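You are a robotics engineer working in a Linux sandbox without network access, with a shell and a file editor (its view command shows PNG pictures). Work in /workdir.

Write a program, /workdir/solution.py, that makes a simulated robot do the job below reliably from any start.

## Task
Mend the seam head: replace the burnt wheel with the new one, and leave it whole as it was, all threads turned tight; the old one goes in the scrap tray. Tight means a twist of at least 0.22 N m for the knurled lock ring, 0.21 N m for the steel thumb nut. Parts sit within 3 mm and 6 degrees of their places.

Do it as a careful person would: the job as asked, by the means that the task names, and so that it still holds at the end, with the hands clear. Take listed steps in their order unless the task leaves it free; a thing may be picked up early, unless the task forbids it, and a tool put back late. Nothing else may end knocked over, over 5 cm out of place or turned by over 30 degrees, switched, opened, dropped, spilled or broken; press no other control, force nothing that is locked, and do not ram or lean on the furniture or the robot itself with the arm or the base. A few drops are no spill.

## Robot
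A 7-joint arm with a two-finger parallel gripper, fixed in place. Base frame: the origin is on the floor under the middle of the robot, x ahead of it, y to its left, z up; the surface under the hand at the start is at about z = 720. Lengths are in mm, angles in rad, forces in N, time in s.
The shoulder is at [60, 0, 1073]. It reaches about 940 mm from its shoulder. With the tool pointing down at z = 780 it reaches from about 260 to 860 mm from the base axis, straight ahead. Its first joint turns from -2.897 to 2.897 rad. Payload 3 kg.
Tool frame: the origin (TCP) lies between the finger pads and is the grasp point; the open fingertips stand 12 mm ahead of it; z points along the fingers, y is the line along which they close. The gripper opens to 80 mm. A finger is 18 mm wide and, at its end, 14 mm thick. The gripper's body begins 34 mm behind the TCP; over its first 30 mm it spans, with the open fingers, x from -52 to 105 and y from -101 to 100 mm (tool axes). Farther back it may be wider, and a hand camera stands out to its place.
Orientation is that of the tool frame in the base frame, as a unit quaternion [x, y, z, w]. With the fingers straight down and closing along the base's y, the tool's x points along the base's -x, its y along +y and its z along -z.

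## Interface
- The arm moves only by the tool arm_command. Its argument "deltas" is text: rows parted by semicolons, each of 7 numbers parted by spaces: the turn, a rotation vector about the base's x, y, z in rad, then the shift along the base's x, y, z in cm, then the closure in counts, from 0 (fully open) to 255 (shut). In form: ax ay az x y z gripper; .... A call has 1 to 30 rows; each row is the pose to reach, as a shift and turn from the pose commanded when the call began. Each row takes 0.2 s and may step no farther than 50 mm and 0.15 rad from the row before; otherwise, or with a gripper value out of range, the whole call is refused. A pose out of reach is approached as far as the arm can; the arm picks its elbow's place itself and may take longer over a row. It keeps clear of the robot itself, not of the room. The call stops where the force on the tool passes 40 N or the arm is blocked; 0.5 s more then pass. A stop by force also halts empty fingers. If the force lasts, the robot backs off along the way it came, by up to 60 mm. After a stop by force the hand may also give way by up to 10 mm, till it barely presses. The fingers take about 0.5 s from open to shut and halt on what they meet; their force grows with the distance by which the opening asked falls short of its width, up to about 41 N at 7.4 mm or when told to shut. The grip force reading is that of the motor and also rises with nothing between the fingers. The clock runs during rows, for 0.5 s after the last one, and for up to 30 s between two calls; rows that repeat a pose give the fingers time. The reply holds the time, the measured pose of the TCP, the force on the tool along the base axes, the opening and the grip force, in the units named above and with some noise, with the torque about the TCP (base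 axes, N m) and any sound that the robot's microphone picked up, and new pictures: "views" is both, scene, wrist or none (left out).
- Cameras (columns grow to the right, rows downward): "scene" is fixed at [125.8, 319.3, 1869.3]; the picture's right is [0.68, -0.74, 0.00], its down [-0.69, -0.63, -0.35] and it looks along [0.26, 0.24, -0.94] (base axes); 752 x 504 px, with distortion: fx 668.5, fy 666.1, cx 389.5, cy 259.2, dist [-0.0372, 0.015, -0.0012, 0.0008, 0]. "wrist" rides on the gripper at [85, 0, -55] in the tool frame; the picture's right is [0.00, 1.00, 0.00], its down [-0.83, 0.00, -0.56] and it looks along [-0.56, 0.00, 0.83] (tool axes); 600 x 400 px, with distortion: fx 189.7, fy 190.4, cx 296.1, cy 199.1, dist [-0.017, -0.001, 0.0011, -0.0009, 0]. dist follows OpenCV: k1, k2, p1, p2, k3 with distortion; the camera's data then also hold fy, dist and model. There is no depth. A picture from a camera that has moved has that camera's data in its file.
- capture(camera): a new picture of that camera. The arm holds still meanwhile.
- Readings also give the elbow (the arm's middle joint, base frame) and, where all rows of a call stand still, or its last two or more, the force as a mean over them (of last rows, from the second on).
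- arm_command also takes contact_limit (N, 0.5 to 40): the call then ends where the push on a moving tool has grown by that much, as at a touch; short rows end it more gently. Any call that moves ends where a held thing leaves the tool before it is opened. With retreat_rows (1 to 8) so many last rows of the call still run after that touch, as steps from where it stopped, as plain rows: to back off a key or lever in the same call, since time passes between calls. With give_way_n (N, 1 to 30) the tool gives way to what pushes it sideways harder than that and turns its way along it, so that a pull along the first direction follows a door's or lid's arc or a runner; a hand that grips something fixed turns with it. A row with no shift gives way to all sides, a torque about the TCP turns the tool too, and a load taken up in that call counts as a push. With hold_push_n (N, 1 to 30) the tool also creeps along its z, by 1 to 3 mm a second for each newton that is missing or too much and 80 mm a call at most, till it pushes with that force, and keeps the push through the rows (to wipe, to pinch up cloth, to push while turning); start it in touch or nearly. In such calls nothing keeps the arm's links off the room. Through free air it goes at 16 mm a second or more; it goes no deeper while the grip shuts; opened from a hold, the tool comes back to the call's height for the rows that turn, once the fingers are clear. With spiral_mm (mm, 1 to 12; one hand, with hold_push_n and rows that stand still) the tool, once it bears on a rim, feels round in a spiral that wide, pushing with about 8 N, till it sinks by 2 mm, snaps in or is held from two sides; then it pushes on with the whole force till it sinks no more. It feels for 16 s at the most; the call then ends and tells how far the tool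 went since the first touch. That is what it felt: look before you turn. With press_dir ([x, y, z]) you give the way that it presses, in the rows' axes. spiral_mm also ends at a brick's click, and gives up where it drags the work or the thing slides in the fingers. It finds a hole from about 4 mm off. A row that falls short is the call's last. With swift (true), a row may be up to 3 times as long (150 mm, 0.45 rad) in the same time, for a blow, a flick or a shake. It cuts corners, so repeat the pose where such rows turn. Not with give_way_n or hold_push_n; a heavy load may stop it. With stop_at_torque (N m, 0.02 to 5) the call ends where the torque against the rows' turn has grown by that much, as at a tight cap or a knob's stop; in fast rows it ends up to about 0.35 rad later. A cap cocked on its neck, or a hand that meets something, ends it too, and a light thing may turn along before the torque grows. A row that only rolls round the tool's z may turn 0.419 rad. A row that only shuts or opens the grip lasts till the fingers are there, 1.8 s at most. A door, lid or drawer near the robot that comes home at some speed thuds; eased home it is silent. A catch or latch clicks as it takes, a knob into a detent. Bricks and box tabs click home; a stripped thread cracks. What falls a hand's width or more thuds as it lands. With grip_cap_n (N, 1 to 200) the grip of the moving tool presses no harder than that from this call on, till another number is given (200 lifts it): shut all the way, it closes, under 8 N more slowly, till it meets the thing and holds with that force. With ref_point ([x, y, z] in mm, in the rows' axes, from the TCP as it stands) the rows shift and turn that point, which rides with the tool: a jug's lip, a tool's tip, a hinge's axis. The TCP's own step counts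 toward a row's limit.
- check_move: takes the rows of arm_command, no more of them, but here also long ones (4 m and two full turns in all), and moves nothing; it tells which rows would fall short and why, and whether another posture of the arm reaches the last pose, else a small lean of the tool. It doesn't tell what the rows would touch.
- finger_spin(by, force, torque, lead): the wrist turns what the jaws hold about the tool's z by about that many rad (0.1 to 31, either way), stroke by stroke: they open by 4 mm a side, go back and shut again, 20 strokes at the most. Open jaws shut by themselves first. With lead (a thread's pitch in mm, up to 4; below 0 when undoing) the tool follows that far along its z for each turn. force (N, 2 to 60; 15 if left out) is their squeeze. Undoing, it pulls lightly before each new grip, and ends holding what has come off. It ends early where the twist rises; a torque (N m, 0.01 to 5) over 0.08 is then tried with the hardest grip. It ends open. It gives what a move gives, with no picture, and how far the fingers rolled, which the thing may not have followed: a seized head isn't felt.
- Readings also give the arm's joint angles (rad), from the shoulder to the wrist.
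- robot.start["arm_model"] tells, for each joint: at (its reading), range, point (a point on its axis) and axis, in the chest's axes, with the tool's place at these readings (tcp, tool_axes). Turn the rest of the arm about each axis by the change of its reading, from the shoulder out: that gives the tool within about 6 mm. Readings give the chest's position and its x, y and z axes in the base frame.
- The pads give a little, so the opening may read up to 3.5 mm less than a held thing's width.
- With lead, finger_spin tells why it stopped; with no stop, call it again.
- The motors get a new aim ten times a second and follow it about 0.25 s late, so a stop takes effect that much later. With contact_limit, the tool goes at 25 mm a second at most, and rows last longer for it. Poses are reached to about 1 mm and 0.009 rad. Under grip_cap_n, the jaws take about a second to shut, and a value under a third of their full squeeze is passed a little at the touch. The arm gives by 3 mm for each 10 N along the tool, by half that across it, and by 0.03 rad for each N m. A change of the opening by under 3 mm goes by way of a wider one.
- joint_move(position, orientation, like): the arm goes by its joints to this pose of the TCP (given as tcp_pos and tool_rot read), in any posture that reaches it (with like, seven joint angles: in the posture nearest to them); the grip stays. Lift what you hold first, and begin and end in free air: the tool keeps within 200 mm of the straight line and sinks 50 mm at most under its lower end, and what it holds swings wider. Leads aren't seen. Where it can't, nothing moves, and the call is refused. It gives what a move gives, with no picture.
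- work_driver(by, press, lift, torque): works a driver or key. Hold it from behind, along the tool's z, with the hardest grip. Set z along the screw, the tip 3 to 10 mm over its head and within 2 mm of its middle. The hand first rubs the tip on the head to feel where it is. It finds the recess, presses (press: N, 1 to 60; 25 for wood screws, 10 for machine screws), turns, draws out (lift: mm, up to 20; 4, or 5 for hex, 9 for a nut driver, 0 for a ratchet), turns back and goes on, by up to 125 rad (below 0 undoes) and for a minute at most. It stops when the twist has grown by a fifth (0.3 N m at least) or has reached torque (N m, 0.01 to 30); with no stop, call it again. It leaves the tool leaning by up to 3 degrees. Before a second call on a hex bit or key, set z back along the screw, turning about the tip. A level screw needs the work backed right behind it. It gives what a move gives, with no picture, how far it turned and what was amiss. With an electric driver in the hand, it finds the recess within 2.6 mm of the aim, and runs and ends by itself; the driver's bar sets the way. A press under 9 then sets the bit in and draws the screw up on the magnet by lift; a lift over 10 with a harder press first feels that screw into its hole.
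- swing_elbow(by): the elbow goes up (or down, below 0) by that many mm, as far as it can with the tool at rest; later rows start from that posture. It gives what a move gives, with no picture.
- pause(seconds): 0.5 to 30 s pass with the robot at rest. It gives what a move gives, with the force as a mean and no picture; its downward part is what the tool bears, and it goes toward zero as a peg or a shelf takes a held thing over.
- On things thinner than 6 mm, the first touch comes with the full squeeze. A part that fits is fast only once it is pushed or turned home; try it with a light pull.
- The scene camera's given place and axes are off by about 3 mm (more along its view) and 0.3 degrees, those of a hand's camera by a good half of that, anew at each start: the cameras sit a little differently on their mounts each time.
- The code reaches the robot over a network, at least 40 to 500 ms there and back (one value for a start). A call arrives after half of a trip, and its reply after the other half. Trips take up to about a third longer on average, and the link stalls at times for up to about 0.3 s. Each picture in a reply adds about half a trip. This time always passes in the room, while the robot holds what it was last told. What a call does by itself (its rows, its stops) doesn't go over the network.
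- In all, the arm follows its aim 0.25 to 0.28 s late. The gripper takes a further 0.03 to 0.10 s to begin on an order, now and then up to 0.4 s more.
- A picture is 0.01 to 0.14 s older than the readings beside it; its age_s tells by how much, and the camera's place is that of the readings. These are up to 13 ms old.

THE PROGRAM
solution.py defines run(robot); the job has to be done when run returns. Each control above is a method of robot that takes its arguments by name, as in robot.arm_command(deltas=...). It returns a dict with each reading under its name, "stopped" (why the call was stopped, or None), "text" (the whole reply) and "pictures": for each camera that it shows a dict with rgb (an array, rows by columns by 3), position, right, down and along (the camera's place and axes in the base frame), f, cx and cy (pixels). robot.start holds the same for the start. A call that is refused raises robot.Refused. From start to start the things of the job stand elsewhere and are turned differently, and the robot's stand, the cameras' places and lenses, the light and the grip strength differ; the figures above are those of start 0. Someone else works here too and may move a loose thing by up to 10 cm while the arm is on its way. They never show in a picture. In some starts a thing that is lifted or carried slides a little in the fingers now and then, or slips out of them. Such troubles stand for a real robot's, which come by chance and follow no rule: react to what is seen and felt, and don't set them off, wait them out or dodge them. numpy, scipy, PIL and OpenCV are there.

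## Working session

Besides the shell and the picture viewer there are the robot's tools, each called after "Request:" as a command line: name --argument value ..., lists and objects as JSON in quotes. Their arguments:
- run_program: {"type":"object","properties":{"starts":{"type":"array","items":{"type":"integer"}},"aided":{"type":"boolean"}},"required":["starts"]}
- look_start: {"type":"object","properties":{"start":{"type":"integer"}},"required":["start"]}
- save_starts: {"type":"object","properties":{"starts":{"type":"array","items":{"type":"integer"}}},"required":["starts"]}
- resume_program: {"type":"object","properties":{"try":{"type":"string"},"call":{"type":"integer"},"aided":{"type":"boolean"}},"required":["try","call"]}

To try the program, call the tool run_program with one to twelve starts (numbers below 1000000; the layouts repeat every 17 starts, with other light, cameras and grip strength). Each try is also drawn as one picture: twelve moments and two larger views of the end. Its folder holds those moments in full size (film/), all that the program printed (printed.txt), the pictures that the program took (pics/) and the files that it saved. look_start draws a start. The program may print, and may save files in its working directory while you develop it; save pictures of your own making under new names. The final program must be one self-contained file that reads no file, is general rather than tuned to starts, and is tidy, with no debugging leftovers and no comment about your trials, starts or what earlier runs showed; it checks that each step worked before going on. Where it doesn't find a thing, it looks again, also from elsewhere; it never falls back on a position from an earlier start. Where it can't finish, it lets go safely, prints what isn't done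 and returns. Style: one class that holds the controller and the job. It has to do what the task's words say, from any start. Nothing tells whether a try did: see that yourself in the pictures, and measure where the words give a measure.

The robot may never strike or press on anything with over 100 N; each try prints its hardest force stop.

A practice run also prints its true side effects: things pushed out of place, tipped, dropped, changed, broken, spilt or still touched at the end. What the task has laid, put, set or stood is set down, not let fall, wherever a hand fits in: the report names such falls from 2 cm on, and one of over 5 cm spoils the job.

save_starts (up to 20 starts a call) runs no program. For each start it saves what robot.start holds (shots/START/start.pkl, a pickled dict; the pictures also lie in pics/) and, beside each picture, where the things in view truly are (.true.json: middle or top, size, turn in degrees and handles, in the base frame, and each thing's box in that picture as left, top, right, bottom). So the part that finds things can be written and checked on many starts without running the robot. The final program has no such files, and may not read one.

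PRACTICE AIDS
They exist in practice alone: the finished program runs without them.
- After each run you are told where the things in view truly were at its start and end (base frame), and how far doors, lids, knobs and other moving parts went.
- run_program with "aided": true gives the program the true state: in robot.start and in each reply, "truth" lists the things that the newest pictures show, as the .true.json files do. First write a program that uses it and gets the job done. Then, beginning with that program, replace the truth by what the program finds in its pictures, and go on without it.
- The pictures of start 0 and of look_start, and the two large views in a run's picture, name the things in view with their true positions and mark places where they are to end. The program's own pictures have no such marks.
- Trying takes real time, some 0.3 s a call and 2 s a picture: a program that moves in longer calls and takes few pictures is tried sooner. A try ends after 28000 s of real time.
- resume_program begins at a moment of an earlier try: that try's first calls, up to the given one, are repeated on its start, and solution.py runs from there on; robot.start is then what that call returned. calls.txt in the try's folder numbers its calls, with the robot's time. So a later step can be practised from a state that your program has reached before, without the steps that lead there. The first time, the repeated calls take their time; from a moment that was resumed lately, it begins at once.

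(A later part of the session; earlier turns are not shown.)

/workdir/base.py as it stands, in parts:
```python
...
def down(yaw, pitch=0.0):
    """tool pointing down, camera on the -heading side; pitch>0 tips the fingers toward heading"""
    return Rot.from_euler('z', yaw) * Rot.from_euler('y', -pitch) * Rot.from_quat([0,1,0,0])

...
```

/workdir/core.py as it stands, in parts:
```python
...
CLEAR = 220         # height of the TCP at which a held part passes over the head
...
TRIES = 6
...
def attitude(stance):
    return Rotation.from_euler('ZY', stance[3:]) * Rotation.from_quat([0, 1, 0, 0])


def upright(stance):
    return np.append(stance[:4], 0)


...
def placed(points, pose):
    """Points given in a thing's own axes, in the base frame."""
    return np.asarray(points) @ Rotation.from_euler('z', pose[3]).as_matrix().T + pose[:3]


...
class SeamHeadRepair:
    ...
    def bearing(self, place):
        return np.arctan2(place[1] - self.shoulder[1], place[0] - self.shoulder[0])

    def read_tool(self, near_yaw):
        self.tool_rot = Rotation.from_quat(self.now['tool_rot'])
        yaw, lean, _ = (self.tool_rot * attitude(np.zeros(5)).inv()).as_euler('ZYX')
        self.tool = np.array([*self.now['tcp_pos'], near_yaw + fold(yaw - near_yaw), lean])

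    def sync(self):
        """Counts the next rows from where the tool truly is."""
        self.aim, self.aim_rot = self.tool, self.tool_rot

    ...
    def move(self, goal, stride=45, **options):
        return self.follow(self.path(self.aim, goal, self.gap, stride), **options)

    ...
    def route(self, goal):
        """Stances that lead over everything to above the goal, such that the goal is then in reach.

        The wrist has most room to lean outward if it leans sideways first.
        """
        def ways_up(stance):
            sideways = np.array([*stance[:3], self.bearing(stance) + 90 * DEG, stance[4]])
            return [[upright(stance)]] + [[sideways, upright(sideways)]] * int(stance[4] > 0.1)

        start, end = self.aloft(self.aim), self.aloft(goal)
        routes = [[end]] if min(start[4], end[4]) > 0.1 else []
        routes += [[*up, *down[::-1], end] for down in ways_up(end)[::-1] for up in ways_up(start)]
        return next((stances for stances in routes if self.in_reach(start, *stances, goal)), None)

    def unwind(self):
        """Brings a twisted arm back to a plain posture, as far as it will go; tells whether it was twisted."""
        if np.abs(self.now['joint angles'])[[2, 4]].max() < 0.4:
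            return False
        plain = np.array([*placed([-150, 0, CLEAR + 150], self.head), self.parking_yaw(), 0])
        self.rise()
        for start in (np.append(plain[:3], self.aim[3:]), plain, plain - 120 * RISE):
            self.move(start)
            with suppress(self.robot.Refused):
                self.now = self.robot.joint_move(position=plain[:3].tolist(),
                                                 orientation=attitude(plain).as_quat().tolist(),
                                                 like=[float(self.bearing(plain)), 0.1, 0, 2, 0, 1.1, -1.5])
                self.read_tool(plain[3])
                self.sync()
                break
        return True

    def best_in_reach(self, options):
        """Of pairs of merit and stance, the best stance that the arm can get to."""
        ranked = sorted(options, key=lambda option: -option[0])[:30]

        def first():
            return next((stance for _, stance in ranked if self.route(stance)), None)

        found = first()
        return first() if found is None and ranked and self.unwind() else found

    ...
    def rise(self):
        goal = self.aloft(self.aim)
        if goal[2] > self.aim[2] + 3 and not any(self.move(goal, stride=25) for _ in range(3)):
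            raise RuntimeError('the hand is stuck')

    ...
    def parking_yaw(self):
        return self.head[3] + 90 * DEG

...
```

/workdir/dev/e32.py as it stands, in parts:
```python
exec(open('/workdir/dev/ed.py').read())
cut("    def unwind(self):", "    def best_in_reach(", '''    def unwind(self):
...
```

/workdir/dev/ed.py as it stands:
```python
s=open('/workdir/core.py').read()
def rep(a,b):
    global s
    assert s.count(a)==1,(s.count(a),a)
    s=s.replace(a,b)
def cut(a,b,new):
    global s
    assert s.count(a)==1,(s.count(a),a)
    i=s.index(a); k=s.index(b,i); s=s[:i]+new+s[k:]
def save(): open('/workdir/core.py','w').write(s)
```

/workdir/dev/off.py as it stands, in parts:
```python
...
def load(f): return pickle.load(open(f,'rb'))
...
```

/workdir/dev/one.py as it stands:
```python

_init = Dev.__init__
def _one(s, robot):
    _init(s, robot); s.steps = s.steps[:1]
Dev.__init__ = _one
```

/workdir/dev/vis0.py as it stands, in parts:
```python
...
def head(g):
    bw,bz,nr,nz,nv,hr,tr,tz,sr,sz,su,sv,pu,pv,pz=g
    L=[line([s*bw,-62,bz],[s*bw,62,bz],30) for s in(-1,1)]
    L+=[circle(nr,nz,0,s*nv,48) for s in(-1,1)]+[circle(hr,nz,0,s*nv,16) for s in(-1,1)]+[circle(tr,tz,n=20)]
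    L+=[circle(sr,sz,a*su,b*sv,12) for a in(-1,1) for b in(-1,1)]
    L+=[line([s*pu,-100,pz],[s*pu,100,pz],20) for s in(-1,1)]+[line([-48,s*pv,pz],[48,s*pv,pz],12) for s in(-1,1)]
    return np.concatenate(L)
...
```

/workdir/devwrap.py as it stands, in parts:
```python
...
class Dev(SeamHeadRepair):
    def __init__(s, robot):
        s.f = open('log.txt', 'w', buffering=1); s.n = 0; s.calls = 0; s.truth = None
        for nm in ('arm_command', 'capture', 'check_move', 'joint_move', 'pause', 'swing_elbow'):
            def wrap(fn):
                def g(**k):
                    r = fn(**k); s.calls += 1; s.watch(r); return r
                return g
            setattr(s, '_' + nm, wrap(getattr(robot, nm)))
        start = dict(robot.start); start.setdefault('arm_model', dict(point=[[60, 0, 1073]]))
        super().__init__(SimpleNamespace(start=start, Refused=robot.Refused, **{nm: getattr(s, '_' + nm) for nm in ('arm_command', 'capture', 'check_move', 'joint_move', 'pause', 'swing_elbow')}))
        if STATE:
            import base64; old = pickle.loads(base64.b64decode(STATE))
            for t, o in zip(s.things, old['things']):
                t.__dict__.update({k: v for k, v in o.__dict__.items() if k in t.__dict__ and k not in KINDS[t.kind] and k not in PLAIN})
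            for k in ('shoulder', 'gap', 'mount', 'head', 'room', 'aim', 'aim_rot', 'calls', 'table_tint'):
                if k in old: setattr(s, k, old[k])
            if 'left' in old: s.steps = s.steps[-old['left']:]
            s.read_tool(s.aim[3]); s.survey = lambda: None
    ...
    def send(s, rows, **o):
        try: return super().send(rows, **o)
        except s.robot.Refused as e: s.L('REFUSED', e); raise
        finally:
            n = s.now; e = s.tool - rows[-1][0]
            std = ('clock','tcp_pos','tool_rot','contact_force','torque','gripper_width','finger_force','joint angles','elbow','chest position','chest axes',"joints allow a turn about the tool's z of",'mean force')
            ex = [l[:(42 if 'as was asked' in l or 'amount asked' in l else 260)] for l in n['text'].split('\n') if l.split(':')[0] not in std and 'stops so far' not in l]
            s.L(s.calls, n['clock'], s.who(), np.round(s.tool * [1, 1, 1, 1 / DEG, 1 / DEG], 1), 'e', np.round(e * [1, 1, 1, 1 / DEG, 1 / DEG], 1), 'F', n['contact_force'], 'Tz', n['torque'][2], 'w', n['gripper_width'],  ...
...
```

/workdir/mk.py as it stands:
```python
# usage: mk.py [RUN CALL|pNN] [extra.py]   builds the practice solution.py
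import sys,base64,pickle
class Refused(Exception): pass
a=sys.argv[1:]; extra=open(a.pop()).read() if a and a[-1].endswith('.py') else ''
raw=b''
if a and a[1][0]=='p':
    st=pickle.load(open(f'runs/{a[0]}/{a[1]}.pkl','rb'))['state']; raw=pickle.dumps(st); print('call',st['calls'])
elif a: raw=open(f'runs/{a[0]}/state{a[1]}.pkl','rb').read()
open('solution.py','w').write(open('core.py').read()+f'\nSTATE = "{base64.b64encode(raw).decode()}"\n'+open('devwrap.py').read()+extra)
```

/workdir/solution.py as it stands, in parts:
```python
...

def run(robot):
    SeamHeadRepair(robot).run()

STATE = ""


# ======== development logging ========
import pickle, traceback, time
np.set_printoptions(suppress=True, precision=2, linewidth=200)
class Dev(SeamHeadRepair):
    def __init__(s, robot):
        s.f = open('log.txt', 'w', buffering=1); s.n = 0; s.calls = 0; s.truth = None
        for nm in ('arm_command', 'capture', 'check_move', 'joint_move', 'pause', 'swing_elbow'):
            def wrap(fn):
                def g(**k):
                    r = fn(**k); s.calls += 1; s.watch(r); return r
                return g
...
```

```bash
cd /workdir && ./lg 032_start36 424 470 260 | cut -c1-200 | grep -v -E "spot|PIC" | uniq | head -40; tail -22 runs/032_start36/log.txt | cut -c1-170
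```

```text
424 743.7 pick_up/lift [370.7 184.5 746.6 90.1 45. ] e [0.3 0.8 -0.3 -0.1 0. ] F [-0.7,-0.6,-0.6] Tz 0.03 w 38.7 37.6
 not in reach [648.08 0.69 830.7 3.14 0.79]
426 746.1 fit/travel/fly/rise [370.4 182.7 941. 90.2 45. ] e [0. -1. -0.1 -0. 0. ] F [0.1,-0.6,-0.9] Tz -0.01 w 38.7 36.6 q [-0.735,-0.374,1.524,2.501,-0.225,1.201,-0.75]
428 749.5 fit/travel/fly [648.9 1.5 941.5 179.5 45.1] e [0.8 0.8 0.4 -0.3 0.1] F [-0.3,-0.3,-0.3] Tz 0.01 w 38.7 36.6 q [-2.286,-0.536,2.063,2.382,-0.874,-0.574,-2.103]
429 750.2 fit/travel/fly [649.1 1.6 918.4 179.6 45. ] e [1. 0.9 -0.3 -0.1 0. ] F [-0.4,-0.4,-0.5] Tz 0.04 w 38.7 36.9 q [-2.409,-0.527,2.232,2.412,-0.691,-0.574,-2.299]
 not in reach [648.08 0.69 830.7 3.14 0.79]
431 751.0 fit/travel/unwind/rise [648.4 2. 940.8 179.4 45. ] e [0.3 1.3 -0.3 -0.3 0. ] F [0.0,0.4,0.3] Tz -0.01 w 38.7 37.0 q [-2.386,-0.445,2.204,2.419,-0.747,-0.513,-2.288]
432 753.5 fit/travel/unwind [499.8 1.1 1089.6 179.8 44.9] e [-0.5 0.2 -1.5 0. -0.1] F [-0.5,-0.6,-0.1] Tz -0.02 w 38.7 36.9 q [-0.923,-0.469,0.574,2.534,-1.955,-0.496,-1.244]
433 755.1 fit/travel/unwind [500.2 0.7 1088.8 159.5 35.3] e [-0.1 -0.2 -2.3 69.6 35.3] F [-0.3,-0.2,0.5] Tz 0.02 w 38.7 36.7 out of reach,approached as far as the arm can: row 4 (row 4: joint 5,6 at i
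434 755.9 fit/travel/unwind [500.4 1. 1085.8 158.3 35.4] e [0.1 0.1 114.7 68.4 35.4] F [-1.4,0.0,-0.9] Tz 0.01 w 38.7 36.7 out of reach,approached as far as the arm can: row 1 (row 1: joint 5,6 at its
 not in reach [648.08 0.69 830.7 3.14 0.79]
440 757.1 fit/travel/fly/unwind [500.6 -0.2 1089.7 158.7 35.6] e [0.3 -1.1 -1.4 0.4 0.2] F [1.0,-0.4,-0.4] Tz 0.01 w 38.7 36.8 q [-1.093,-0.421,0.995,2.215,-2.861,-0.572,0.152]
441 757.9 fit/travel/fly/unwind [500.5 -0.2 1089.6 158.7 35.6] e [0.2 -1.1 -1.5 68.8 35.6] F [-0.2,0.3,0.9] Tz 0.03 w 38.7 37.7 out of reach,approached as far as the arm can: row 1 (row 1: joint 5,6 a
442 758.7 fit/travel/fly/unwind [499.5 -0.8 1085.6 157.2 35.3] e [-0.8 -1.7 114.5 67.3 35.3] F [-0.2,0.4,1.1] Tz 0.0 w 38.7 37.2 out of reach,approached as far as the arm can: row 1 (row 1: joint 5,6 
 not in reach [648.08 0.69 830.7 3.14 0.79]
!!! Trying again: a place was out of reach.
 not in reach [370.66 183.43 736.7 1.57 0.79]
 not in reach [430.8 263.32 736.7 1.57 0.79]
 not in reach [370.69 203.43 736.7 1.57 0.79]
 not in reach [470.87 303.25 736.7 1.57 0.79]
 not in reach [390.76 243.39 736.7 1.57 0.79]
 not in reach [410.8 263.36 736.7 1.57 0.79]
 not in reach [550.94 343.11 736.7 1.57 0.79]
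 SLIDE 485 fibre washer [-5.76 -0.1 11.95] tilt 4 yaw -154.0
575 927.8 fit/screw/regrip [650.2   0.7 852.4 156.7   0.4] e [ 0.1  0.6  0.2 -0.1  0.4] F [0.7, 0.5, -0.2] Tz -0.01 w 54.5 0.1
576 928.6 egrip/pinch/close_on/lower [649.    0.2 849.7 156.5   0.4] e [-1.1  0.1 -0.  -0.3  0.4] F [-0.1, -0.3, 0.4] Tz -0.01 w 54.5 0.0
577 930.0 regrip/pinch/close_on/jaws [649.1   0.2 849.7 156.5   0.1] e [-1.   0.1 -0.  -0.3  0.1] F [-1.3, 0.4, -0.1] Tz 0.01 w 39.8 37.2
578 932.2 fit/screw/wind [650.7   0.2 849.1  21.8   0.1] e [-0.1 -0.5 -0.  -0.6  0.1] F [1.2, 0.7, 0.0] Tz 0.0 w 39.8 36.9
579 934.7 fit/screw/regrip [649.7  -0.4 851.2 156.9   0.4] e [-0.3 -0.5 -0.7  0.1  0.4] F [-0.1, 0.5, 0.1] Tz -0.02 w 53.9 0.1
580 935.5 egrip/pinch/close_on/lower [650.3   0.1 849.1 156.5   0.4] e [ 0.3  0.  -0.3 -0.3  0.4] F [0.4, 0.0, 0.6] Tz -0.03 w 53.9 0.0
581 936.4 regrip/pinch/close_on/jaws [649.8   0.2 849.1 156.5   0.4] e [-0.2  0.1 -0.3 -0.3  0.4] F [0.5, 1.2, -0.1] Tz 0.01 w 40.3 37.2
582 939.8 fit/screw/wind [650.3   0.  848.5  22.    0.4] e [ 0.  -0.1 -0.  -0.4  0.4] F [1.0, 0.3, -0.5] Tz 0.0 w 40.3 37.0
583 942.3 fit/screw/regrip [650.    0.2 851.9 157.3   0.5] e [-0.   0.1  0.4  0.3  0.5] F [1.1, 1.0, -0.8] Tz 0.0 w 54.4 0.0
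584 943.1 egrip/pinch/close_on/lower [649.9  -0.1 849.1 156.7   0.4] e [-0.1 -0.2  0.1 -0.3  0.4] F [-0.7, -0.7, -0.6] Tz -0.01 w 54.4 0.1
585 944.5 regrip/pinch/close_on/jaws [649.9  -0.1 849.1 156.8   0.4] e [-0.1 -0.2  0.1 -0.2  0.4] F [-0.7, 0.4, 0.2] Tz 0.03 w 40.3 36.5
586 947.9 fit/screw/wind [649.9  -0.1 848.6  37.2   0.3] e [-0.1 -0.4  0.1 14.8  0.3] F [0.3, 0.1, 0.5] Tz -0.12 w 40.3 36.8 stopped in row 14: the torque grew by the 
587 948.8 fit/screw/wind [649.9  -0.1 848.6  35.5   0.3] e [ 0.  -0.   0.   0.6  0.3] F [-0.1, 0.0, 0.4] Tz 0.23 w 40.3 36.6
588 949.8 fit/screw/wind [650.1   0.  848.3  33.5   0.2] e [ 0.2  0.1 -0.3  0.9  0.2] F [-0.2, -0.1, -0.1] Tz 0.27 w 40.3 36.6
589 950.7 fit/screw/wind [650.1   0.  848.3  32.2   0.2] e [0.  0.  0.  1.  0.2] F [0.9, 0.0, 0.1] Tz 0.29 w 40.3 36.9
590 951.7 fit/screw/wind [650.1   0.  848.3  30.9   0.2] e [0.  0.  0.  1.1 0.2] F [0.7, -1.4, 0.2] Tz 0.36 w 40.3 36.5
591 952.6 fit/screw/wind [650.1   0.  848.3  29.1   0.2] e [0.  0.  0.  0.8 0.2] F [0.4, -0.4, 0.3] Tz 0.33 w 40.3 36.8
592 953.6 fit/jaws [650.1   0.  848.3  28.6   0.2] e [0.  0.  0.  0.3 0.2] F [0.7, 1.4, 0.2] Tz 0.02 w 54.1 0.1
593 955.0 fit/rise [650.4  -0.3 941.6  28.6  -0.1] e [ 0.3 -0.3  0.5  0.3 -0.1] F [-1.3, -0.3, 0.2] Tz 0.03 w 54.1 0.0
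!!! The seam head is mended.
594 955.8 withdraw/jaws [650.5  -0.  941.6  28.6  -0.1] e [ 0.4  0.   0.5  0.3 -0.1] F [0.5, -0.1, -1.0] Tz 0.0 w 66.1 0.0
595 956.7 withdraw [ 649.2   -0.4 1001.2   28.6   -0.1] e [-0.9 -0.4  0.1  0.3 -0.1] F [-0.2, -0.2, 0.6] Tz 0.0 w 66.1 0.0
```

```bash
cd /workdir && ls shots | head -30 | tr '\n' ' '; cat > dev/fk.py <<'EOF'
import pickle,numpy as np,glob
from scipy.spatial.transform import Rotation as R
from scipy.optimize import least_squares
np.set_printoptions(suppress=True,precision=2,linewidth=200)
m=pickle.load(open(sorted(glob.glob('/workdir/shots/2/start.pkl'))[0],'rb'))['arm_model']
def fk(q):
    p=np.array(m['tcp'],float); A=np.array(m['tool_axes'],float)
    for a,pt,ax,qq in list(zip(m['at'],m['point'],m['axis'],q))[::-1]:
        r=R.from_rotvec(np.array(ax)*(qq-a)); p=r.apply(p-pt)+pt; A=r.apply(A)
    return p+[0,0,1073],A
if __name__=='__main__':
    print(m['range'],m['point'][0])
    q0=np.array([-0.923,-0.469,0.574,2.534,-1.955,-0.496,-1.244]); like=np.array([0,.1,0,2,0,1.1,-1.5])
    def res(q):
        p,A=fk(q); return np.r_[p-[500,0,1091],300*(A[2]-[0,0,-1]),300*(A[0]-[0,-1,0]),q-like]
    q1=least_squares(res,like).x; print(q1)
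    for t in np.linspace(0,1,9): print(t,fk(q0+t*(q1-q0))[0],fk(q0+t*(q1-q0))[1][2])
EOF
python dev/fk.py; grep -h "fit/travel" runs/030*/log.txt | grep " 4[45]\.[0-9 ]\] e" | sed 's/.* q //' | python -c "
import sys,numpy as np
q=np.array([eval(l) for l in sys.stdin]); np.set_printoptions(suppress=True,precision=2); print(len(q)); print(np.percentile(q,[0,5,25,50,75,95,100],axis=0))"
```

```text
0 1 10 11 12 13 14 15 16 2 3 4 5 6 7 8 9 [[-2.86234, 2.86234], [-1.72788, 1.72788], [-2.86234, 2.86234], [0.10472, 3.03687], [-2.86234, 2.86234], [-0.57596, 3.12414], [-3.64774, 2.07694]] [60.0, 0.0, 0.0]
[ 0.01 -0.34 -0.01  2.38 -0.    1.1  -1.57]
0.0 [ 500.02    1.3  1089.48] [ 0.71  0.   -0.71]
0.125 [ 547.38   -7.99 1130.99] [ 0.81 -0.11 -0.58]
0.25 [ 577.53  -27.56 1166.04] [ 0.83 -0.25 -0.5 ]
0.375 [ 591.5   -51.98 1186.33] [ 0.78 -0.37 -0.5 ]
0.5 [ 591.63  -73.44 1187.88] [ 0.68 -0.45 -0.57]
0.625 [ 580.51  -83.67 1171.83] [ 0.55 -0.46 -0.7 ]
0.75 [ 560.38  -76.1  1144.09] [ 0.38 -0.38 -0.84]
0.875 [ 533.02  -47.73 1113.77] [ 0.2  -0.22 -0.96]
1.0 [ 500.    0. 1091.] [-0. -0. -1.]
65
[[-2.54 -1.15 -0.02  1.36 -2.62 -0.57 -2.5 ]
 [-2.51 -1.01  0.02  1.73 -2.42 -0.53 -2.48]
 [-0.79 -0.36  0.2   1.81 -1.93  0.05 -1.52]
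 [ 0.03  0.44  0.47  2.   -1.76  0.14 -1.35]
 [ 0.41  0.59  1.57  2.21 -0.64  0.28 -1.06]
 [ 0.73  0.67  2.36  2.47  0.35  1.33 -0.75]
 [ 0.75  0.79  2.4   2.5   0.49  1.73 -0.41]]
```

```bash
cd /workdir && sed -n '428,440p' runs/032_start36/calls.txt | cut -c1-150; python - <<'EOF'
import pickle
m=pickle.load(open('/workdir/shots/2/start.pkl','rb'))['arm_model']
src=open('/workdir/dev/fk.py').read().split("if __name__")[0].replace("m=pickle.load(open(sorted(glob.glob('/workdir/shots/2/start.pkl'))[0],'rb'))['arm_model']","m="+repr(m))
src+='''
def run(robot):
    now=robot.start
    like=np.array([0.01,-0.34,-0.01,2.38,0,1.1,-1.57])
    def go(name,**k):
        nonlocal now
        try: now=robot.joint_move(**k); print(name,'OK',now['joint angles'],now['tcp_pos'],now['clock'],now['gripper_width']); return True
        except robot.Refused as e: print(name,'refused',e)
    for it in range(6):
        q0=np.array(now['joint angles']); print('at',q0)
        for t in (1,0.75,0.5,0.25,0.1,0.02):
            q=q0+t*(like-q0); p,A=fk(q)
            if go(f't={t}',position=p.tolist(),orientation=R.from_matrix(A.T).as_quat().tolist(),like=q.tolist()): break
        else: break
        if t==1: break
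'''
open('/workdir/solution.py','w').write(src)
EOF
```

```text
428 749.5 s arm_command
429 750.2 s arm_command
430 750.3 s check_move
431 751.0 s arm_command
432 753.5 s arm_command
433 755.1 s arm_command
434 755.9 s arm_command
435 756.0 s check_move
436 756.0 s check_move
437 756.1 s check_move
438 756.2 s check_move
439 756.2 s check_move
440 757.1 s arm_command
```

Request:
resume_program --try "032_start36" --call 432

```text
start 36: the program ran to its end; ended at 760 s after 15 calls; force stops 0; side effects: wheel insulator is still touched; picture: runs/033_start36/film.png
truly, at the start (base frame, mm): new wheel middle [667.0, 198.0, 731.0], turned 162.0 degrees; clamp flange middle [650.0, 0.0, 808.0], turned -90.0 degrees; water swivel middle [650.0, 0.0, 854.0], turned -90.0 degrees; bearing bridge middle [650.0, 0.0, 873.0], turned -90.0 degrees; knurled lock ring middle [650.0, 0.0, 831.0], turned -90.0 degrees; steel thumb nut middle [650.0, 85.0, 888.0], turned -90.0 degrees; steel thumb nut middle [650.0, -85.0, 888.0], turned -90.0 degrees; burnt wheel middle [650.0, 0.0, 791.0], turned -90.0 degrees; scrap tray top [555.0, -237.0, 724.0], turned -119.0 degrees
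truly, at the end (base frame, mm): new wheel middle [650.0, 0.0, 791.0], turned -180.0 degrees; clamp flange middle [650.0, 0.0, 808.0], turned -90.0 degrees; fibre washer middle [501.0, 6.0, 1081.0], turned -180.0 degrees; water swivel middle [550.0, 160.0, 732.0], turned -90.0 degrees; bearing bridge middle [411.0, 1.0, 726.0], turned -90.0 degrees; knurled lock ring middle [530.0, 240.0, 727.0], turned -158.0 degrees; steel thumb nut middle [490.0, 82.0, 729.0], turned -67.0 degrees; steel thumb nut middle [490.0, -80.0, 729.0], turned -68.0 degrees; burnt wheel middle [554.0, -236.0, 735.0], turned -176.0 degrees; scrap tray top [555.0, -237.0, 724.0], turned -119.0 degrees; scrap tray middle [555.0, -237.0, 732.0], turned -119.0 degrees
at [-0.92 -0.47  0.57  2.53 -1.96 -0.5  -1.24]
t=1 refused it found no way there; nothing moved
t=0.75 refused it found no way there; nothing moved
t=0.5 refused it found no way there; nothing moved
t=0.25 refused it found no way there; nothing moved
t=0.1 OK [-0.817, -0.45, 0.504, 2.515, -1.772, -0.333, -1.267] [539.6, -5.8, 1123.3] 754.7 39.1
at [-0.82 -0.45  0.5   2.52 -1.77 -0.33 -1.27]
t=1 refused it found no way there; nothing moved
t=0.75 refused it found no way there; nothing moved
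t=0.5 refused it found no way there; nothing moved
t=0.25 refused it found no way there; nothing moved
t=0.1 OK [-0.709, -0.433, 0.433, 2.501, -1.599, -0.176, -1.3] [566.0, -17.6, 1150.0] 756.0 39.1
at [-0.71 -0.43  0.43  2.5  -1.6  -0.18 -1.3 ]
t=1 refused it found no way there; nothing moved
t=0.75 refused it found no way there; nothing moved
t=0.5 refused it found no way there; nothing moved
t=0.25 OK [-0.51, -0.407, 0.307, 2.468, -1.21, 0.152, -1.36] [593.4, -55.3, 1186.8] 757.3 39.1
at [-0.51 -0.41  0.31  2.47 -1.21  0.15 -1.36]
t=1 OK [-0.019, -0.34, 0.017, 2.381, 0.009, 1.1, -1.576] [500.6, 0.4, 1091.9] 759.8 39.1
```

```bash
cd /workdir && cat > dev/e33.py <<'EOF'
exec(open('/workdir/dev/ed.py').read())
cut("    def unwind(self):", "    def best_in_reach(", '''    def tool_at(self, angles):
        """The tool's position and orientation at some joint angles."""
        arm = self.robot.start['arm_model']
        place, turn = np.array(arm['tcp']), Rotation.from_matrix(np.transpose(arm['tool_axes']))
        for at, point, axis, angle in list(zip(arm['at'], arm['point'], arm['axis'], angles))[::-1]:
            joint = Rotation.from_rotvec(np.multiply(axis, angle - at))
            place, turn = joint.apply(place - point) + point, joint * turn
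        return place + self.now['chest position'], turn

    def move_joints(self, place, turn, angles):
        """Goes by the joints to a pose high up, in the posture nearest to some angles; tells whether it could."""
        if place[2] < self.head[2] + CLEAR + 50:
            return False
        try:
            self.now = self.robot.joint_move(position=place.tolist(), orientation=turn.as_quat().tolist(),
                                             like=angles.tolist())
        except self.robot.Refused:
            return False
        self.read_tool(self.parking_yaw())
        self.sync()
        return True

    def unwind(self):
        """Brings a twisted arm back to a plain posture, bit by bit if need be; tells whether it was twisted."""
        if np.abs(self.now['joint angles'])[[2, 4]].max() < 0.4:
            return False
        plain = np.array([*placed([-150, 0, CLEAR + 150], self.head), self.parking_yaw(), 0])
        posture = np.array([self.bearing(plain), 0, 0, 2.1, 0, 1.1, -1.5])
        self.rise()
        self.move(np.append(plain[:3], self.aim[3:]))
        for _ in range(2 * TRIES):
            nearer = 0.9 * np.array(self.now['joint angles']) + 0.1 * posture
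            if self.move_joints(plain[:3], attitude(plain), posture):
                break
            self.move_joints(*self.tool_at(nearer), nearer)
        return True

''')
save()
EOF
python dev/e33.py && python - <<'EOF'
import pickle
m=pickle.load(open('/workdir/shots/2/start.pkl','rb'))['arm_model']
s=open('/workdir/devwrap.py').read()
s=s.replace("dict(point=[[60, 0, 1073]])",repr(m)); open('/workdir/devwrap.py','w').write(s)
import glob
print({(str(d['chest axes']),tuple(round(x) for x in d['chest position']),str(d['arm_model']['point'][0])) for d in (pickle.load(open(f,'rb')) for f in glob.glob('/workdir/shots/*/start.pkl'))})
EOF
python mk.py 030_start36 412 dev/one.py
```

```text
{('[[1.0, -0.0002, 0.0], [0.0002, 1.0, 0.0], [0.0, 0.0, 1.0]]', (0, 0, 1073), '[60.0, 0.0, 0.0]'), ('[[1.0, 0.0, 0.0], [0.0, 1.0, 0.0], [0.0, 0.0, 1.0]]', (0, 0, 1073), '[60.0, 0.0, 0.0]')}
```

Request:
resume_program --try "030_start36" --call 412 --aided true

```text
start 36: the program ran to its end; ended at 788 s after 45 calls; force stops 0; side effects: none; picture: runs/034_start36/film.png
truly, at the start (base frame, mm): new wheel middle [667.0, 198.0, 731.0], turned 162.0 degrees; clamp flange middle [650.0, 0.0, 808.0], turned -90.0 degrees; water swivel middle [650.0, 0.0, 854.0], turned -90.0 degrees; bearing bridge middle [650.0, 0.0, 873.0], turned -90.0 degrees; knurled lock ring middle [650.0, 0.0, 831.0], turned -90.0 degrees; steel thumb nut middle [650.0, 85.0, 888.0], turned -90.0 degrees; steel thumb nut middle [650.0, -85.0, 888.0], turned -90.0 degrees; burnt wheel middle [650.0, 0.0, 791.0], turned -90.0 degrees; scrap tray top [555.0, -237.0, 724.0], turned -119.0 degrees
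truly, at the end (base frame, mm): new wheel middle [650.0, 0.0, 791.0], turned -180.0 degrees; clamp flange middle [650.0, 0.0, 808.0], turned -90.0 degrees; fibre washer middle [650.0, 0.0, 818.0], turned -64.0 degrees; water swivel middle [550.0, 160.0, 732.0], turned -90.0 degrees; knurled lock ring middle [530.0, 240.0, 727.0], turned -158.0 degrees; steel thumb nut middle [490.0, 82.0, 729.0], turned -67.0 degrees; steel thumb nut middle [490.0, -80.0, 729.0], turned -68.0 degrees; burnt wheel middle [554.0, -236.0, 735.0], turned -176.0 degrees; scrap tray top [555.0, -237.0, 724.0], turned -119.0 degrees; leaflet middle [859.0, 99.0, 853.0], turned -96.0 degrees; scrap tray middle [555.0, -237.0, 732.0], turned -119.0 degrees
The seam head is mended.
```

```bash
cd /workdir && ./lg 034_start36 424 470 260 | cut -c1-200 | grep -v -E "spot|PIC" | uniq | head -40; grep -c joint_move runs/034_start36/calls.txt
```

```text
424 743.7 pick_up/lift [370.8 183.3 746.3 90.4 45. ] e [0.1 0. -0.6 0.2 -0. ] F [-0.4,-0.7,0.2] Tz -0.02 w 38.7 37.1
 not in reach [648.34 0.68 831.2 3.14 0.78]
426 746.1 fit/travel/fly/rise [370.5 182.6 940.6 90.4 45. ] e [-0.2 -0.7 -0.5 0.2 0. ] F [0.2,0.4,0.5] Tz -0.03 w 38.7 36.7 q [-0.737,-0.379,1.525,2.503,-0.222,1.199,-0.759]
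428 749.3 fit/travel/fly [648.8 2. 940.6 180.4 45. ] e [0.5 1.3 -0.5 0.4 0.1] F [0.9,0.6,-0.8] Tz -0.02 w 38.7 37.0 q [-2.299,-0.531,2.077,2.381,-0.876,-0.569,-2.119]
429 750.1 fit/travel/fly [649.1 1.9 919.1 180.2 45. ] e [0.8 1.2 -0.1 0.1 0.1] F [0.3,-0.1,-1.2] Tz -0.02 w 38.7 36.5 q [-2.41,-0.52,2.238,2.414,-0.689,-0.569,-2.313]
 not in reach [648.34 0.68 831.2 3.14 0.78]
431 750.9 fit/travel/unwind/rise [648.4 1.4 941.2 180.1 45. ] e [0.1 0.7 0.1 -0. 0.1] F [0.1,-1.0,0.6] Tz 0.01 w 38.7 37.0 q [-2.391,-0.442,2.21,2.421,-0.742,-0.511,-2.304]
432 753.4 fit/travel/unwind [500.5 0.8 1089.3 180. 45.1] e [0.2 -0.1 -1.8 -0.1 0.2] F [-0.8,0.5,-0.8] Tz 0.02 w 38.7 36.8 q [-0.906,-0.464,0.559,2.538,-1.953,-0.487,-1.251]
 SLIDE 437 fibre washer [-3.18 -0.47 16.41] tilt 54 yaw -162.0
439 762.5 fit/travel/fly [648.7 -0.4 942.2 90.2 0. ] e [0.4 -1.1 1.1 0.1 0. ] F [-0.7,0.0,1.3] Tz 0.0 w 36.1 36.3 q [0.007,0.278,-0.007,2.054,0.003,0.81,-1.576]
440 765.1 fit/travel/fly [647.6 -0.6 940.2 90. 45. ] e [-0.7 -1.3 -0.9 -0. -0. ] F [-1.0,0.2,0.6] Tz -0.02 w 36.1 36.8 q [0.349,0.396,-0.162,1.95,-0.794,1.138,-0.906]
441 769.0 fit/travel/fly [647.7 0.1 940.5 180.2 45.3] e [-0.6 -0.6 -0.6 0.1 0.3] F [0.4,-0.2,0.3] Tz -0.02 w 36.1 36.6 q [-0.246,0.286,0.195,2.065,-2.833,-0.009,-0.391]
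442 769.8 fit/travel/fly [647.9 0.1 919.3 180.2 45.4] e [-0.4 -0.6 0.1 0.1 0.4] F [0.4,-0.6,-0.3] Tz 0.02 w 36.1 36.8 q [-0.344,0.328,0.29,2.082,-2.794,0.049,-0.464]
 GRIP fibre washer True 0.97 [-5.04 -0.56 19.19] 180.2 45.4 err [1.02 0.62 1.73] yaw -27.0 tilt 8
444 771.5 fit [639.7 -0.8 907.7 180.2 45.3] e [-0.5 -0.9 -0.5 0.1 -0.1] F [-0.7,1.0,0.4] Tz 0.02 w 36.1 36.3
445 776.5 fit/lower [640.5 -0.2 848.9 180.2 45.3] e [0.3 -0.3 20.7 0.1 -0.1] F [0.9,0.4,-2.9] Tz 0.02 w 36.1 37.1 ST 22
446 779.2 fit/lower [640.5 -0.1 832.3 180.2 45.9] e [-0.1 0.1 4.1 0.1 0.5] F [-2.5,0.2,5.2] Tz -0.01 w 36.1 36.8
447 780.0 fit/lower [640.3 -0.3 833.7 180.2 45.9] e [-0.2 -0.2 1.4 0. 0. ] F [-0.2,0.4,0.2] Tz 0.0 w 36.1 36.5
448 781.2 fit/lower [640.2 -0.1 832. 180.2 45.9] e [-0.1 0.2 3.8 0.1 0.5] F [-0.1,-0.9,0.1] Tz 0.01 w 36.1 36.9 ST 3
449 782.3 fit/lower [640.3 -0.2 832. 180.2 45.8] e [0.1 -0. 3.8 0.1 0.4] F [0.1,-0.4,0.3] Tz 0.02 w 36.1 37.6 ST 2
450 783.5 fit/jaws [640.3 -0.1 832. 180.2 45.8] e [0. 0.1 0. 0. 0. ] F [0.3,-1.2,0.8] Tz 0.05 w 49.8 0.0
451 785.2 fit/rise [640. 0.6 942. 180.2 45.6] e [-0.3 0.8 0.9 -0. -0.2] F [-0.3,0.6,-0.5] Tz -0.03 w 49.8 0.0
!!! The seam head is mended.
452 786.4 withdraw/jaws [640.1 0.5 942. 180.2 45.8] e [-0.2 0.7 0.9 0. 0. ] F [0.7,-0.4,-0.5] Tz -0.02 w 61.8 0.1
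453 787.6 withdraw [639.8 1. 1001.6 180.2 45.6] e [-0.5 1.2 0.5 -0. -0.2] F [-0.3,0.3,-0.1] Tz -0.04 w 61.8 0.0
5
```

```bash
cd /workdir && for f in runs/02[2459]*/log.txt runs/030*/log.txt; do grep -h -A2 -E "(fit|park|scrap|pick_up|take_off)/travel/rise" $f | grep -E " 4[45]\.[0-9 ]\] e" | awk -v f=$f '{split($0,a," q "); print substr(f,6,11),$1,$3,a[2]}' ; done | awk '{ if ($3 ~ /rise/) {p=$0; next}; if (p) {print p, "->", $4,$5,$6,$7,$8,$9; p=""} }' | cut -c1-170 | head -40
```

```text
022_start6/ 321 pick_up/travel/rise [0.565, 0.757, 0.131, 1.382, -0.977, 1.171, -1.166] -> [0.654, 0.803, 0.143, 1.281, -0.888, 1.372,
022_start6/ 327 pick_up/travel/rise [0.646, 0.813, 0.161, 1.265, -0.897, 1.382, -1.047] -> [0.641, 0.768, 0.166, 1.349, -0.935, 1.314,
022_start9/ 328 pick_up/travel/rise [0.246, 0.632, 0.822, 1.749, -0.756, 1.756, -0.257] -> [0.339, 0.712, 0.831, 1.634, -0.754, 1.829,
024_start10 550 park/travel/rise [0.88, 0.543, 0.009, 1.819, -1.457, 0.079, -1.606] -> [1.513, 0.646, 0.113, 1.546, -0.888, 1.292,
025_start20 396 pick_up/travel/rise [0.698, 0.693, 0.117, 1.501, -1.042, 1.018, -1.227] -> [0.651, 0.627, 0.117, 1.63, -1.152, 0.803,
030_start27 485 pick_up/travel/rise [0.335, 0.01, 0.571, 2.482, -0.965, 1.028, -0.77] -> [0.311, -0.105, 0.534, 2.621, -1.178, 0.763,
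030_start36 425 fit/travel/rise [-0.733, -0.372, 1.522, 2.503, -0.229, 1.201, -0.752] -> [-2.292, -0.531, 2.066, 2.381, -0.885, -0.571,
030_start36 465 fit/travel/rise [-0.763, -1.086, 1.567, 2.484, 0.426, 1.276, -1.328] -> [-2.478, -0.389, 2.321, 2.445, -0.637, -0.483,
030_start36 504 fit/travel/rise [-0.759, -1.117, 1.567, 2.491, 0.45, 1.278, -1.351] -> [-2.506, -0.379, 2.358, 2.449, -0.607, -0.473,
030_start36 538 fit/travel/rise [-0.768, -1.152, 1.567, 2.475, 0.487, 1.304, -1.377] -> [-2.527, -0.363, 2.389, 2.449, -0.585, -0.443,
030_start36 570 fit/travel/rise [-0.773, -1.148, 1.571, 2.473, 0.48, 1.306, -1.372] -> [-2.499, -0.379, 2.356, 2.45, -0.59, -0.469,
030_start46 259 park/travel/rise [-0.499, 0.478, 0.7, 2.044, -1.876, 0.333, -1.37] -> [0.133, 0.471, 0.426, 1.864, -1.0, 1.307,
030_start49 437 fit/travel/rise [-0.946, -0.223, 1.696, 2.435, -0.382, 1.248, -0.658] -> [-1.126, 0.478, 1.019, 2.204, -2.232, 0.204,
030_start50 358 pick_up/travel/rise [0.34, 0.243, 0.183, 2.194, -1.173, 0.871, -0.965] -> [0.258, 0.105, 0.131, 2.388, -1.897, 0.288,
030_start50 364 pick_up/travel/rise [0.258, 0.098, 0.129, 2.393, -1.89, 0.288, -0.962] -> [0.237, 0.384, 0.033, 1.929, 0.592, 1.403,
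```

```bash
cd /workdir && cat > dev/e34.py <<'EOF'
exec(open('/workdir/dev/ed.py').read())
rep("""        The wrist has most room to lean outward if it leans sideways first.
""","""        The wrist has most room to lean outward if it leans sideways first, and a twisted shoulder
        eases while the tool is upright.
""")
rep("""        routes = [[end]] if min(start[4], end[4]) > 0.1 else []
        routes += [[*up, *down[::-1], end] for down in ways_up(end)[::-1] for up in ways_up(start)]
""","""        routes = [[*up, *down[::-1], end] for down in ways_up(end)[::-1] for up in ways_up(start)]
        if min(start[4], end[4]) > 0.1:
            routes.insert(len(routes) if abs(self.now['joint angles'][2]) > 1.3 else 0, [end])
""")
save()
EOF
python dev/e34.py; python mk.py 030_start36 412 dev/one.py
```

```text
(no output)
```

Request:
resume_program --try "030_start36" --call 412 --aided true

```text
start 36: the program ran to its end; ended at 771 s after 29 calls; force stops 0; side effects: none; picture: runs/035_start36/film.png
truly, at the start (base frame, mm): new wheel middle [667.0, 198.0, 731.0], turned 162.0 degrees; clamp flange middle [650.0, 0.0, 808.0], turned -90.0 degrees; water swivel middle [650.0, 0.0, 854.0], turned -90.0 degrees; bearing bridge middle [650.0, 0.0, 873.0], turned -90.0 degrees; knurled lock ring middle [650.0, 0.0, 831.0], turned -90.0 degrees; steel thumb nut middle [650.0, 85.0, 888.0], turned -90.0 degrees; steel thumb nut middle [650.0, -85.0, 888.0], turned -90.0 degrees; burnt wheel middle [650.0, 0.0, 791.0], turned -90.0 degrees; scrap tray top [555.0, -237.0, 724.0], turned -119.0 degrees
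truly, at the end (base frame, mm): new wheel middle [650.0, 0.0, 791.0], turned -180.0 degrees; clamp flange middle [650.0, 0.0, 808.0], turned -90.0 degrees; fibre washer middle [650.0, 0.0, 818.0], turned -90.0 degrees; water swivel middle [550.0, 160.0, 732.0], turned -90.0 degrees; knurled lock ring middle [530.0, 240.0, 727.0], turned -158.0 degrees; steel thumb nut middle [490.0, 82.0, 729.0], turned -67.0 degrees; steel thumb nut middle [490.0, -80.0, 729.0], turned -68.0 degrees; burnt wheel middle [554.0, -236.0, 735.0], turned -176.0 degrees; scrap tray top [555.0, -237.0, 724.0], turned -119.0 degrees; leaflet middle [859.0, 99.0, 853.0], turned -96.0 degrees; scrap tray middle [555.0, -237.0, 732.0], turned -119.0 degrees
The seam head is mended.
```

```bash
cd /workdir && ./lg 035_start36 424 470 260 | cut -c1-200 | grep -v -E "spot|PIC" | uniq | head -40; python mk.py 030_start44 p16 dev/one.py
```

```text
424 743.7 pick_up/lift [371.4 183.7 746.6 90.3 45.2] e [0.6 0.2 -0.3 0.1 0.2] F [-0.4,0.2,0.3] Tz -0.02 w 38.6 36.5
 not in reach [647.97 0.69 831.1 3.14 0.79]
426 746.1 fit/travel/fly/rise [371. 183.1 941.5 90.1 45.1] e [0.2 -0.4 0.4 -0.1 0.1] F [0.1,0.4,0.5] Tz -0.01 w 38.6 36.9 q [-0.74,-0.372,1.529,2.498,-0.23,1.206,-0.749]
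428 748.1 fit/travel/fly [371.5 184. 940.8 90. 0.2] e [0.7 0.5 -0.3 -0.2 0.2] F [-0.2,0.4,-0.6] Tz 0.0 w 38.6 36.9 q [-0.099,-0.429,0.7,2.803,0.414,0.717,-1.335]
429 751.0 fit/travel/fly [649.8 1.5 941.3 90. -0.1] e [1.8 0.8 0.2 -0.1 -0.1] F [0.5,-0.3,0.0] Tz 0.0 w 38.6 37.2 q [-0.461,0.316,0.482,2.049,-0.195,0.82,-1.436]
430 753.7 fit/travel/fly [647.8 0.6 940.3 89.8 45.3] e [-0.2 -0.1 -0.8 -0.3 0.2] F [-0.4,0.4,-0.5] Tz -0.03 w 38.6 37.0 q [-0.059,0.41,0.293,1.934,-0.953,1.246,-0.815]
431 756.9 fit/travel/fly [647.4 0.8 940. 179.7 44.8] e [-0.6 0.1 -1.1 -0.1 -0.4] F [0.4,0.2,-0.6] Tz 0.0 w 38.6 36.6 q [-0.497,0.302,0.407,2.101,-2.55,0.017,-0.745]
432 757.6 fit/travel/fly [648.5 0.5 919.3 179.4 45.3] e [0.5 -0.2 0.2 -0.4 0.1] F [-0.6,0.8,0.1] Tz 0.04 w 38.6 37.0 q [-0.543,0.353,0.466,2.105,-2.618,0.079,-0.696]
 GRIP fibre washer True 0.96 [-9.7 -0.3 14.13] 179.9 45.3 err [-0.28 0.83 -0.03] yaw -0.5 tilt 1
435 759.0 fit [646.7 -0.3 907. 179.4 45.2] e [-0.4 -0.7 -0.9 -0.4 -0.1] F [-0.7,-0.2,0.5] Tz -0.01 w 38.6 36.9
436 765.2 fit/lower [646.9 0.1 830.8 179.4 45.2] e [-0.2 -0.3 2.9 -0.4 -0.1] F [0.9,-0.3,0.9] Tz -0.02 w 38.6 37.5 ST 27
437 766.3 fit/lower [646.8 0. 830.6 179.9 45.4] e [-0.2 -0.1 2.7 0.1 0.1] F [-0.7,-0.4,0.8] Tz 0.0 w 38.6 37.0 ST 2
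438 767.5 fit/jaws [646.8 0.2 830.7 179.7 45.2] e [0. 0.2 0.1 -0.2 -0.2] F [0.5,-0.5,-0.6] Tz 0.0 w 49.8 0.0
439 769.1 fit/rise [646.4 0.6 940.5 179.9 45.1] e [-0.4 0.6 -0.6 -0. -0.3] F [-0.1,0.2,-0.5] Tz -0.03 w 49.8 0.0
!!! The seam head is mended.
440 770.0 withdraw/jaws [646.5 0.3 940.5 179.7 45.2] e [-0.3 0.3 -0.6 -0.2 -0.2] F [0.0,0.1,-0.4] Tz 0.02 w 62.2 0.1
441 771.1 withdraw [647.2 -0.5 1001.5 179.8 45.2] e [0.4 -0.5 0.4 -0.1 -0.2] F [-0.4,-0.4,0.1] Tz 0.0 w 62.2 0.0
call 209
```

Request:
resume_program --try "030_start44" --call 209 --aided true

```text
start 44: the program ran to its end; ended at 475 s after 34 calls; force stops 0; side effects: none; picture: runs/036_start44/film.png
truly, at the start (base frame, mm): new wheel middle [356.0, 733.0, 731.0], turned -146.0 degrees; clamp flange middle [460.0, 601.0, 808.0], turned -45.0 degrees; fibre washer middle [460.0, 601.0, 818.0], turned -45.0 degrees; water swivel middle [460.0, 601.0, 854.0], turned -45.0 degrees; bearing bridge middle [460.0, 601.0, 873.0], turned -45.0 degrees; knurled lock ring middle [460.0, 601.0, 831.0], turned -45.0 degrees; steel thumb nut middle [400.0, 661.0, 888.0], turned -45.0 degrees; steel thumb nut middle [520.0, 541.0, 888.0], turned -45.0 degrees; burnt wheel middle [460.0, 601.0, 791.0], turned -45.0 degrees; scrap tray top [658.0, 351.0, 724.0], turned -67.0 degrees; scrap tray middle [658.0, 351.0, 732.0], turned -67.0 degrees
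truly, at the end (base frame, mm): new wheel middle [356.0, 733.0, 731.0], turned -146.0 degrees; clamp flange middle [460.0, 601.0, 808.0], turned -45.0 degrees; fibre washer middle [460.0, 601.0, 818.0], turned -45.0 degrees; water swivel middle [502.0, 417.0, 732.0], turned -45.0 degrees; bearing bridge middle [290.0, 432.0, 726.0], turned -45.0 degrees; knurled lock ring middle [276.0, 644.0, 727.0], turned 32.0 degrees; steel thumb nut middle [292.0, 544.0, 729.0], turned -22.0 degrees; steel thumb nut middle [401.0, 432.0, 729.0], turned -22.0 degrees; burnt wheel middle [460.0, 601.0, 791.0], turned -45.0 degrees; scrap tray top [658.0, 351.0, 724.0], turned -67.0 degrees; leaflet middle [391.0, 945.0, 853.0], turned -45.0 degrees
The seam head is mended.
```

```bash
cd /workdir && ./lg 036_start44 209 270 260 | cut -c1-150 | grep -v -E "spot|PIC" | uniq | head -40
```

```text
212 431.5 take_off/jaws [459.6 602.6 941.8 44.9 0.1] e [0.1 0.8 0.6 -0.1 0.1] F [0.3,0.4,0.0] Tz -0.01 w 53.5 0.0
214 433.0 take_off/travel/fly [459.7 601.7 941.3 67.6 0.1] e [0.2 -0.1 0.1 0. 0.1] F [0.9,0.3,1.0] Tz 0.02 w 53.5 0.1 q [0.677,0.714,0.41,1.417,-0.298
215 433.9 take_off/travel/fly [459.8 601.1 911.2 67.3 0.1] e [0.3 -0.7 0. -0.2 0.1] F [0.7,-0.5,0.4] Tz 0.02 w 53.5 0.1 q [0.682,0.749,0.398,1.436,-0.
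216 437.5 ake_off/feel_spindle/lower [459.3 601.7 853.4 67.3 0.1] e [-0.2 -0.1 0.2 -0.2 0.1] F [0.6,-0.9,-0.5] Tz 0.04 w 53.5 0.0
217 440.1 ake_off/feel_spindle/lower [459.7 602.2 847.7 67.3 0. ] e [0.2 0.4 5.5 -0.2 0. ] F [-0.2,0.3,0.2] Tz 0.0 w 53.5 0.1 ST 10
218 441.2 ake_off/feel_spindle/lower [459.6 602.1 847.7 67.3 0. ] e [0.1 0.3 5.5 -0.2 0. ] F [0.1,-0.4,0.0] Tz -0.04 w 53.5 0.1 ST 2
219 442.0 take_off/feel_spindle [460.3 601.9 851.2 67.3 0. ] e [0.7 -0.2 0.5 0. 0. ] F [0.5,-0.3,-0.3] Tz -0.02 w 53.5 0.0
220 442.8 screw/pinch/close_on/lower [459.2 601. 853.1 67.8 -0.2] e [-0.3 -0.8 0.9 0.3 -0.2] F [-1.0,0.9,0.2] Tz -0.01 w 53.5 0.1
221 443.9 nscrew/pinch/close_on/jaws [459.6 601. 852.7 67.8 -0.1] e [0.1 -0.8 0.5 0.3 -0.1] F [0.2,-0.4,-0.1] Tz -0.01 w 42.7 42.4
222 445.3 take_off/unscrew/comes_off [459.6 601. 852.5 67.8 -0.1] e [0.1 -0.8 -7.2 0.3 -0.1] F [0.7,-0.4,-0.1] Tz -0.01 w 42.7 43.2 ST 4
223 446.1 ff/unscrew/comes_off/lower [459.3 601. 853. 67.8 0. ] e [-0.3 0. 0.3 -0. 0.1] F [1.9,-1.6,-1.5] Tz 0.01 w 42.6 42.6
224 447.1 off/unscrew/comes_off/jaws [458.9 601.5 853.5 67.8 0. ] e [-0.7 0.5 0.8 -0. 0.1] F [-0.2,-0.7,0.5] Tz -0.01 w 53.5 0.0
225 447.9 screw/pinch/close_on/lower [459.2 602.2 851.9 67.2 -0.1] e [-0.3 0.4 -0.3 -0.4 -0.1] F [0.4,0.2,-0.6] Tz 0.0 w 53.5 0.1
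226 449.5 nscrew/pinch/close_on/jaws [459.7 602. 852.2 67.2 0. ] e [0.2 0.2 0. -0.4 0. ] F [3.2,-0.3,0.3] Tz 0.0 w 43.0 42.8
227 451.8 take_off/unscrew/wind [458.7 601.2 852.3 202.8 -0.2] e [-0.6 -0.6 0.1 0.3 -0.2] F [-0.8,-3.4,-0.9] Tz -0.01 w 43.0 43.0
228 453.4 take_off/unscrew/comes_off [458.6 601.4 857.4 202.7 -0.2] e [-0.7 -0.4 -1.9 0.2 -0.2] F [-1.3,-3.1,-2.4] Tz -0.01 w 43.0 43.1
 HELD 229 knurled lock ring [1.12 0.39 11.8 ] tilt 0 yaw 102.0
229 456.0 take_off/lift [458.8 602. 909.8 202.4 -0.1] e [-0.5 0.2 0.6 -0.2 -0.1] F [-0.1,0.4,-1.8] Tz 0.01 w 43.0 43.5
232 461.3 park/travel/skim [275. 646.3 794.6 135.3 -0.2] e [-0. 1.5 -0.7 0.1 -0. ] F [-1.0,-0.3,-2.5] Tz 0.0 w 42.3 41.2 q [0.763,0.894,0.567,1.621,-0
 GRIP knurled lock ring True 0.9 [0.54 -0.33 18.61] 157.7 -0.2 err [-0.51 0.13 1.48] yaw 35.6 tilt 0
 LOCATE left thumb nut True [291.83 545.24 721.18 -0.39] err [-0.17 1.24 1.18] yaw -0.4 tilt 0
 LOCATE right thumb nut False [400.58 433.13 721.18 -0.39] 
 LOCATE new wheel True [356.19 733.61 721.18 0.61] err [0.19 0.61 1.18] yaw 1.2 tilt 0
236 464.2 park/set_down/travel/skim [275.1 645.1 775.5 135.3 -0.2] e [0. 0.9 0.7 0.1 0.1] F [0.1,0.6,-2.2] Tz -0.01 w 42.3 41.0 q [0.775,0.925,0.55,1.
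237 466.0 park/set_down/lower [274.7 644.9 744.2 135.3 -0.2] e [-0.4 0.7 -0.6 0.1 0.1] F [0.0,0.2,-1.2] Tz 0.03 w 42.3 40.9
238 467.7 park/set_down/lower [274.6 645.1 739.8 135.3 -0.2] e [-0.5 0.9 10. 0.1 0.1] F [-0.6,-1.3,0.0] Tz -0.06 w 42.3 41.0 ST 6
239 468.9 park/set_down/lower [274.6 645. 739.8 135.3 -0.2] e [-0.5 0.8 10. 0.1 0. ] F [-0.8,-0.7,1.3] Tz 0.02 w 42.3 40.9 ST 3
240 470.2 park/set_down/jaws [274.6 645. 739.8 135.3 -0.2] e [0. 0. 0. 0. 0.] F [-0.8,0.6,-0.5] Tz 0.01 w 54.2 0.0
241 472.7 park/set_down/rise [275.3 644.1 940.7 135.2 -0.3] e [0.7 -0.9 -0.5 -0.1 -0. ] F [0.1,0.0,-0.9] Tz 0.06 w 54.2 0.0
!!! The seam head is mended.
242 473.7 withdraw/jaws [275.2 644.3 940.6 135.2 -0.3] e [0.6 -0.7 -0.6 -0.1 -0. ] F [0.3,-0.6,0.3] Tz -0.01 w 66.3 0.1
243 474.7 withdraw [273.8 645.3 1001.3 135.2 -0.3] e [-0.8 0.3 0.1 -0.1 -0. ] F [-0.8,0.1,0.0] Tz 0.01 w 66.3 0.0
```

```bash
cd /workdir && awk 'length>120{print FILENAME": "FNR}' core.py; python - <<'EOF'
import ast,re
s=open('core.py').read(); t=ast.parse(s)
names=[n.name for n in ast.walk(t) if isinstance(n,ast.FunctionDef)]+[x.id for n in t.body if isinstance(n,ast.Assign) for g in n.targets for x in ast.walk(g) if isinstance(x,ast.Name)]+[a.asname or a.name for n in t.body if isinstance(n,(ast.Import,ast.ImportFrom)) for a in n.names]
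print([n for n in names if len(re.findall(r'\b'+n+r'\b',s))<2])
for f in ast.walk(t):
    if isinstance(f,ast.FunctionDef):
        st={x.id for x in ast.walk(f) if isinstance(x,ast.Name) and isinstance(x.ctx,ast.Store)}|{a.arg for a in f.args.args}
        ld={x.id for x in ast.walk(f) if isinstance(x,ast.Name) and isinstance(x.ctx,ast.Load)}
        if st-ld-{'_'}: print(f.name,st-ld-{'_'})
EOF
cp core.py dev/core_036.py; cp core.py solution.py
```

```text
['__init__']
tray_stance {'part'}
```

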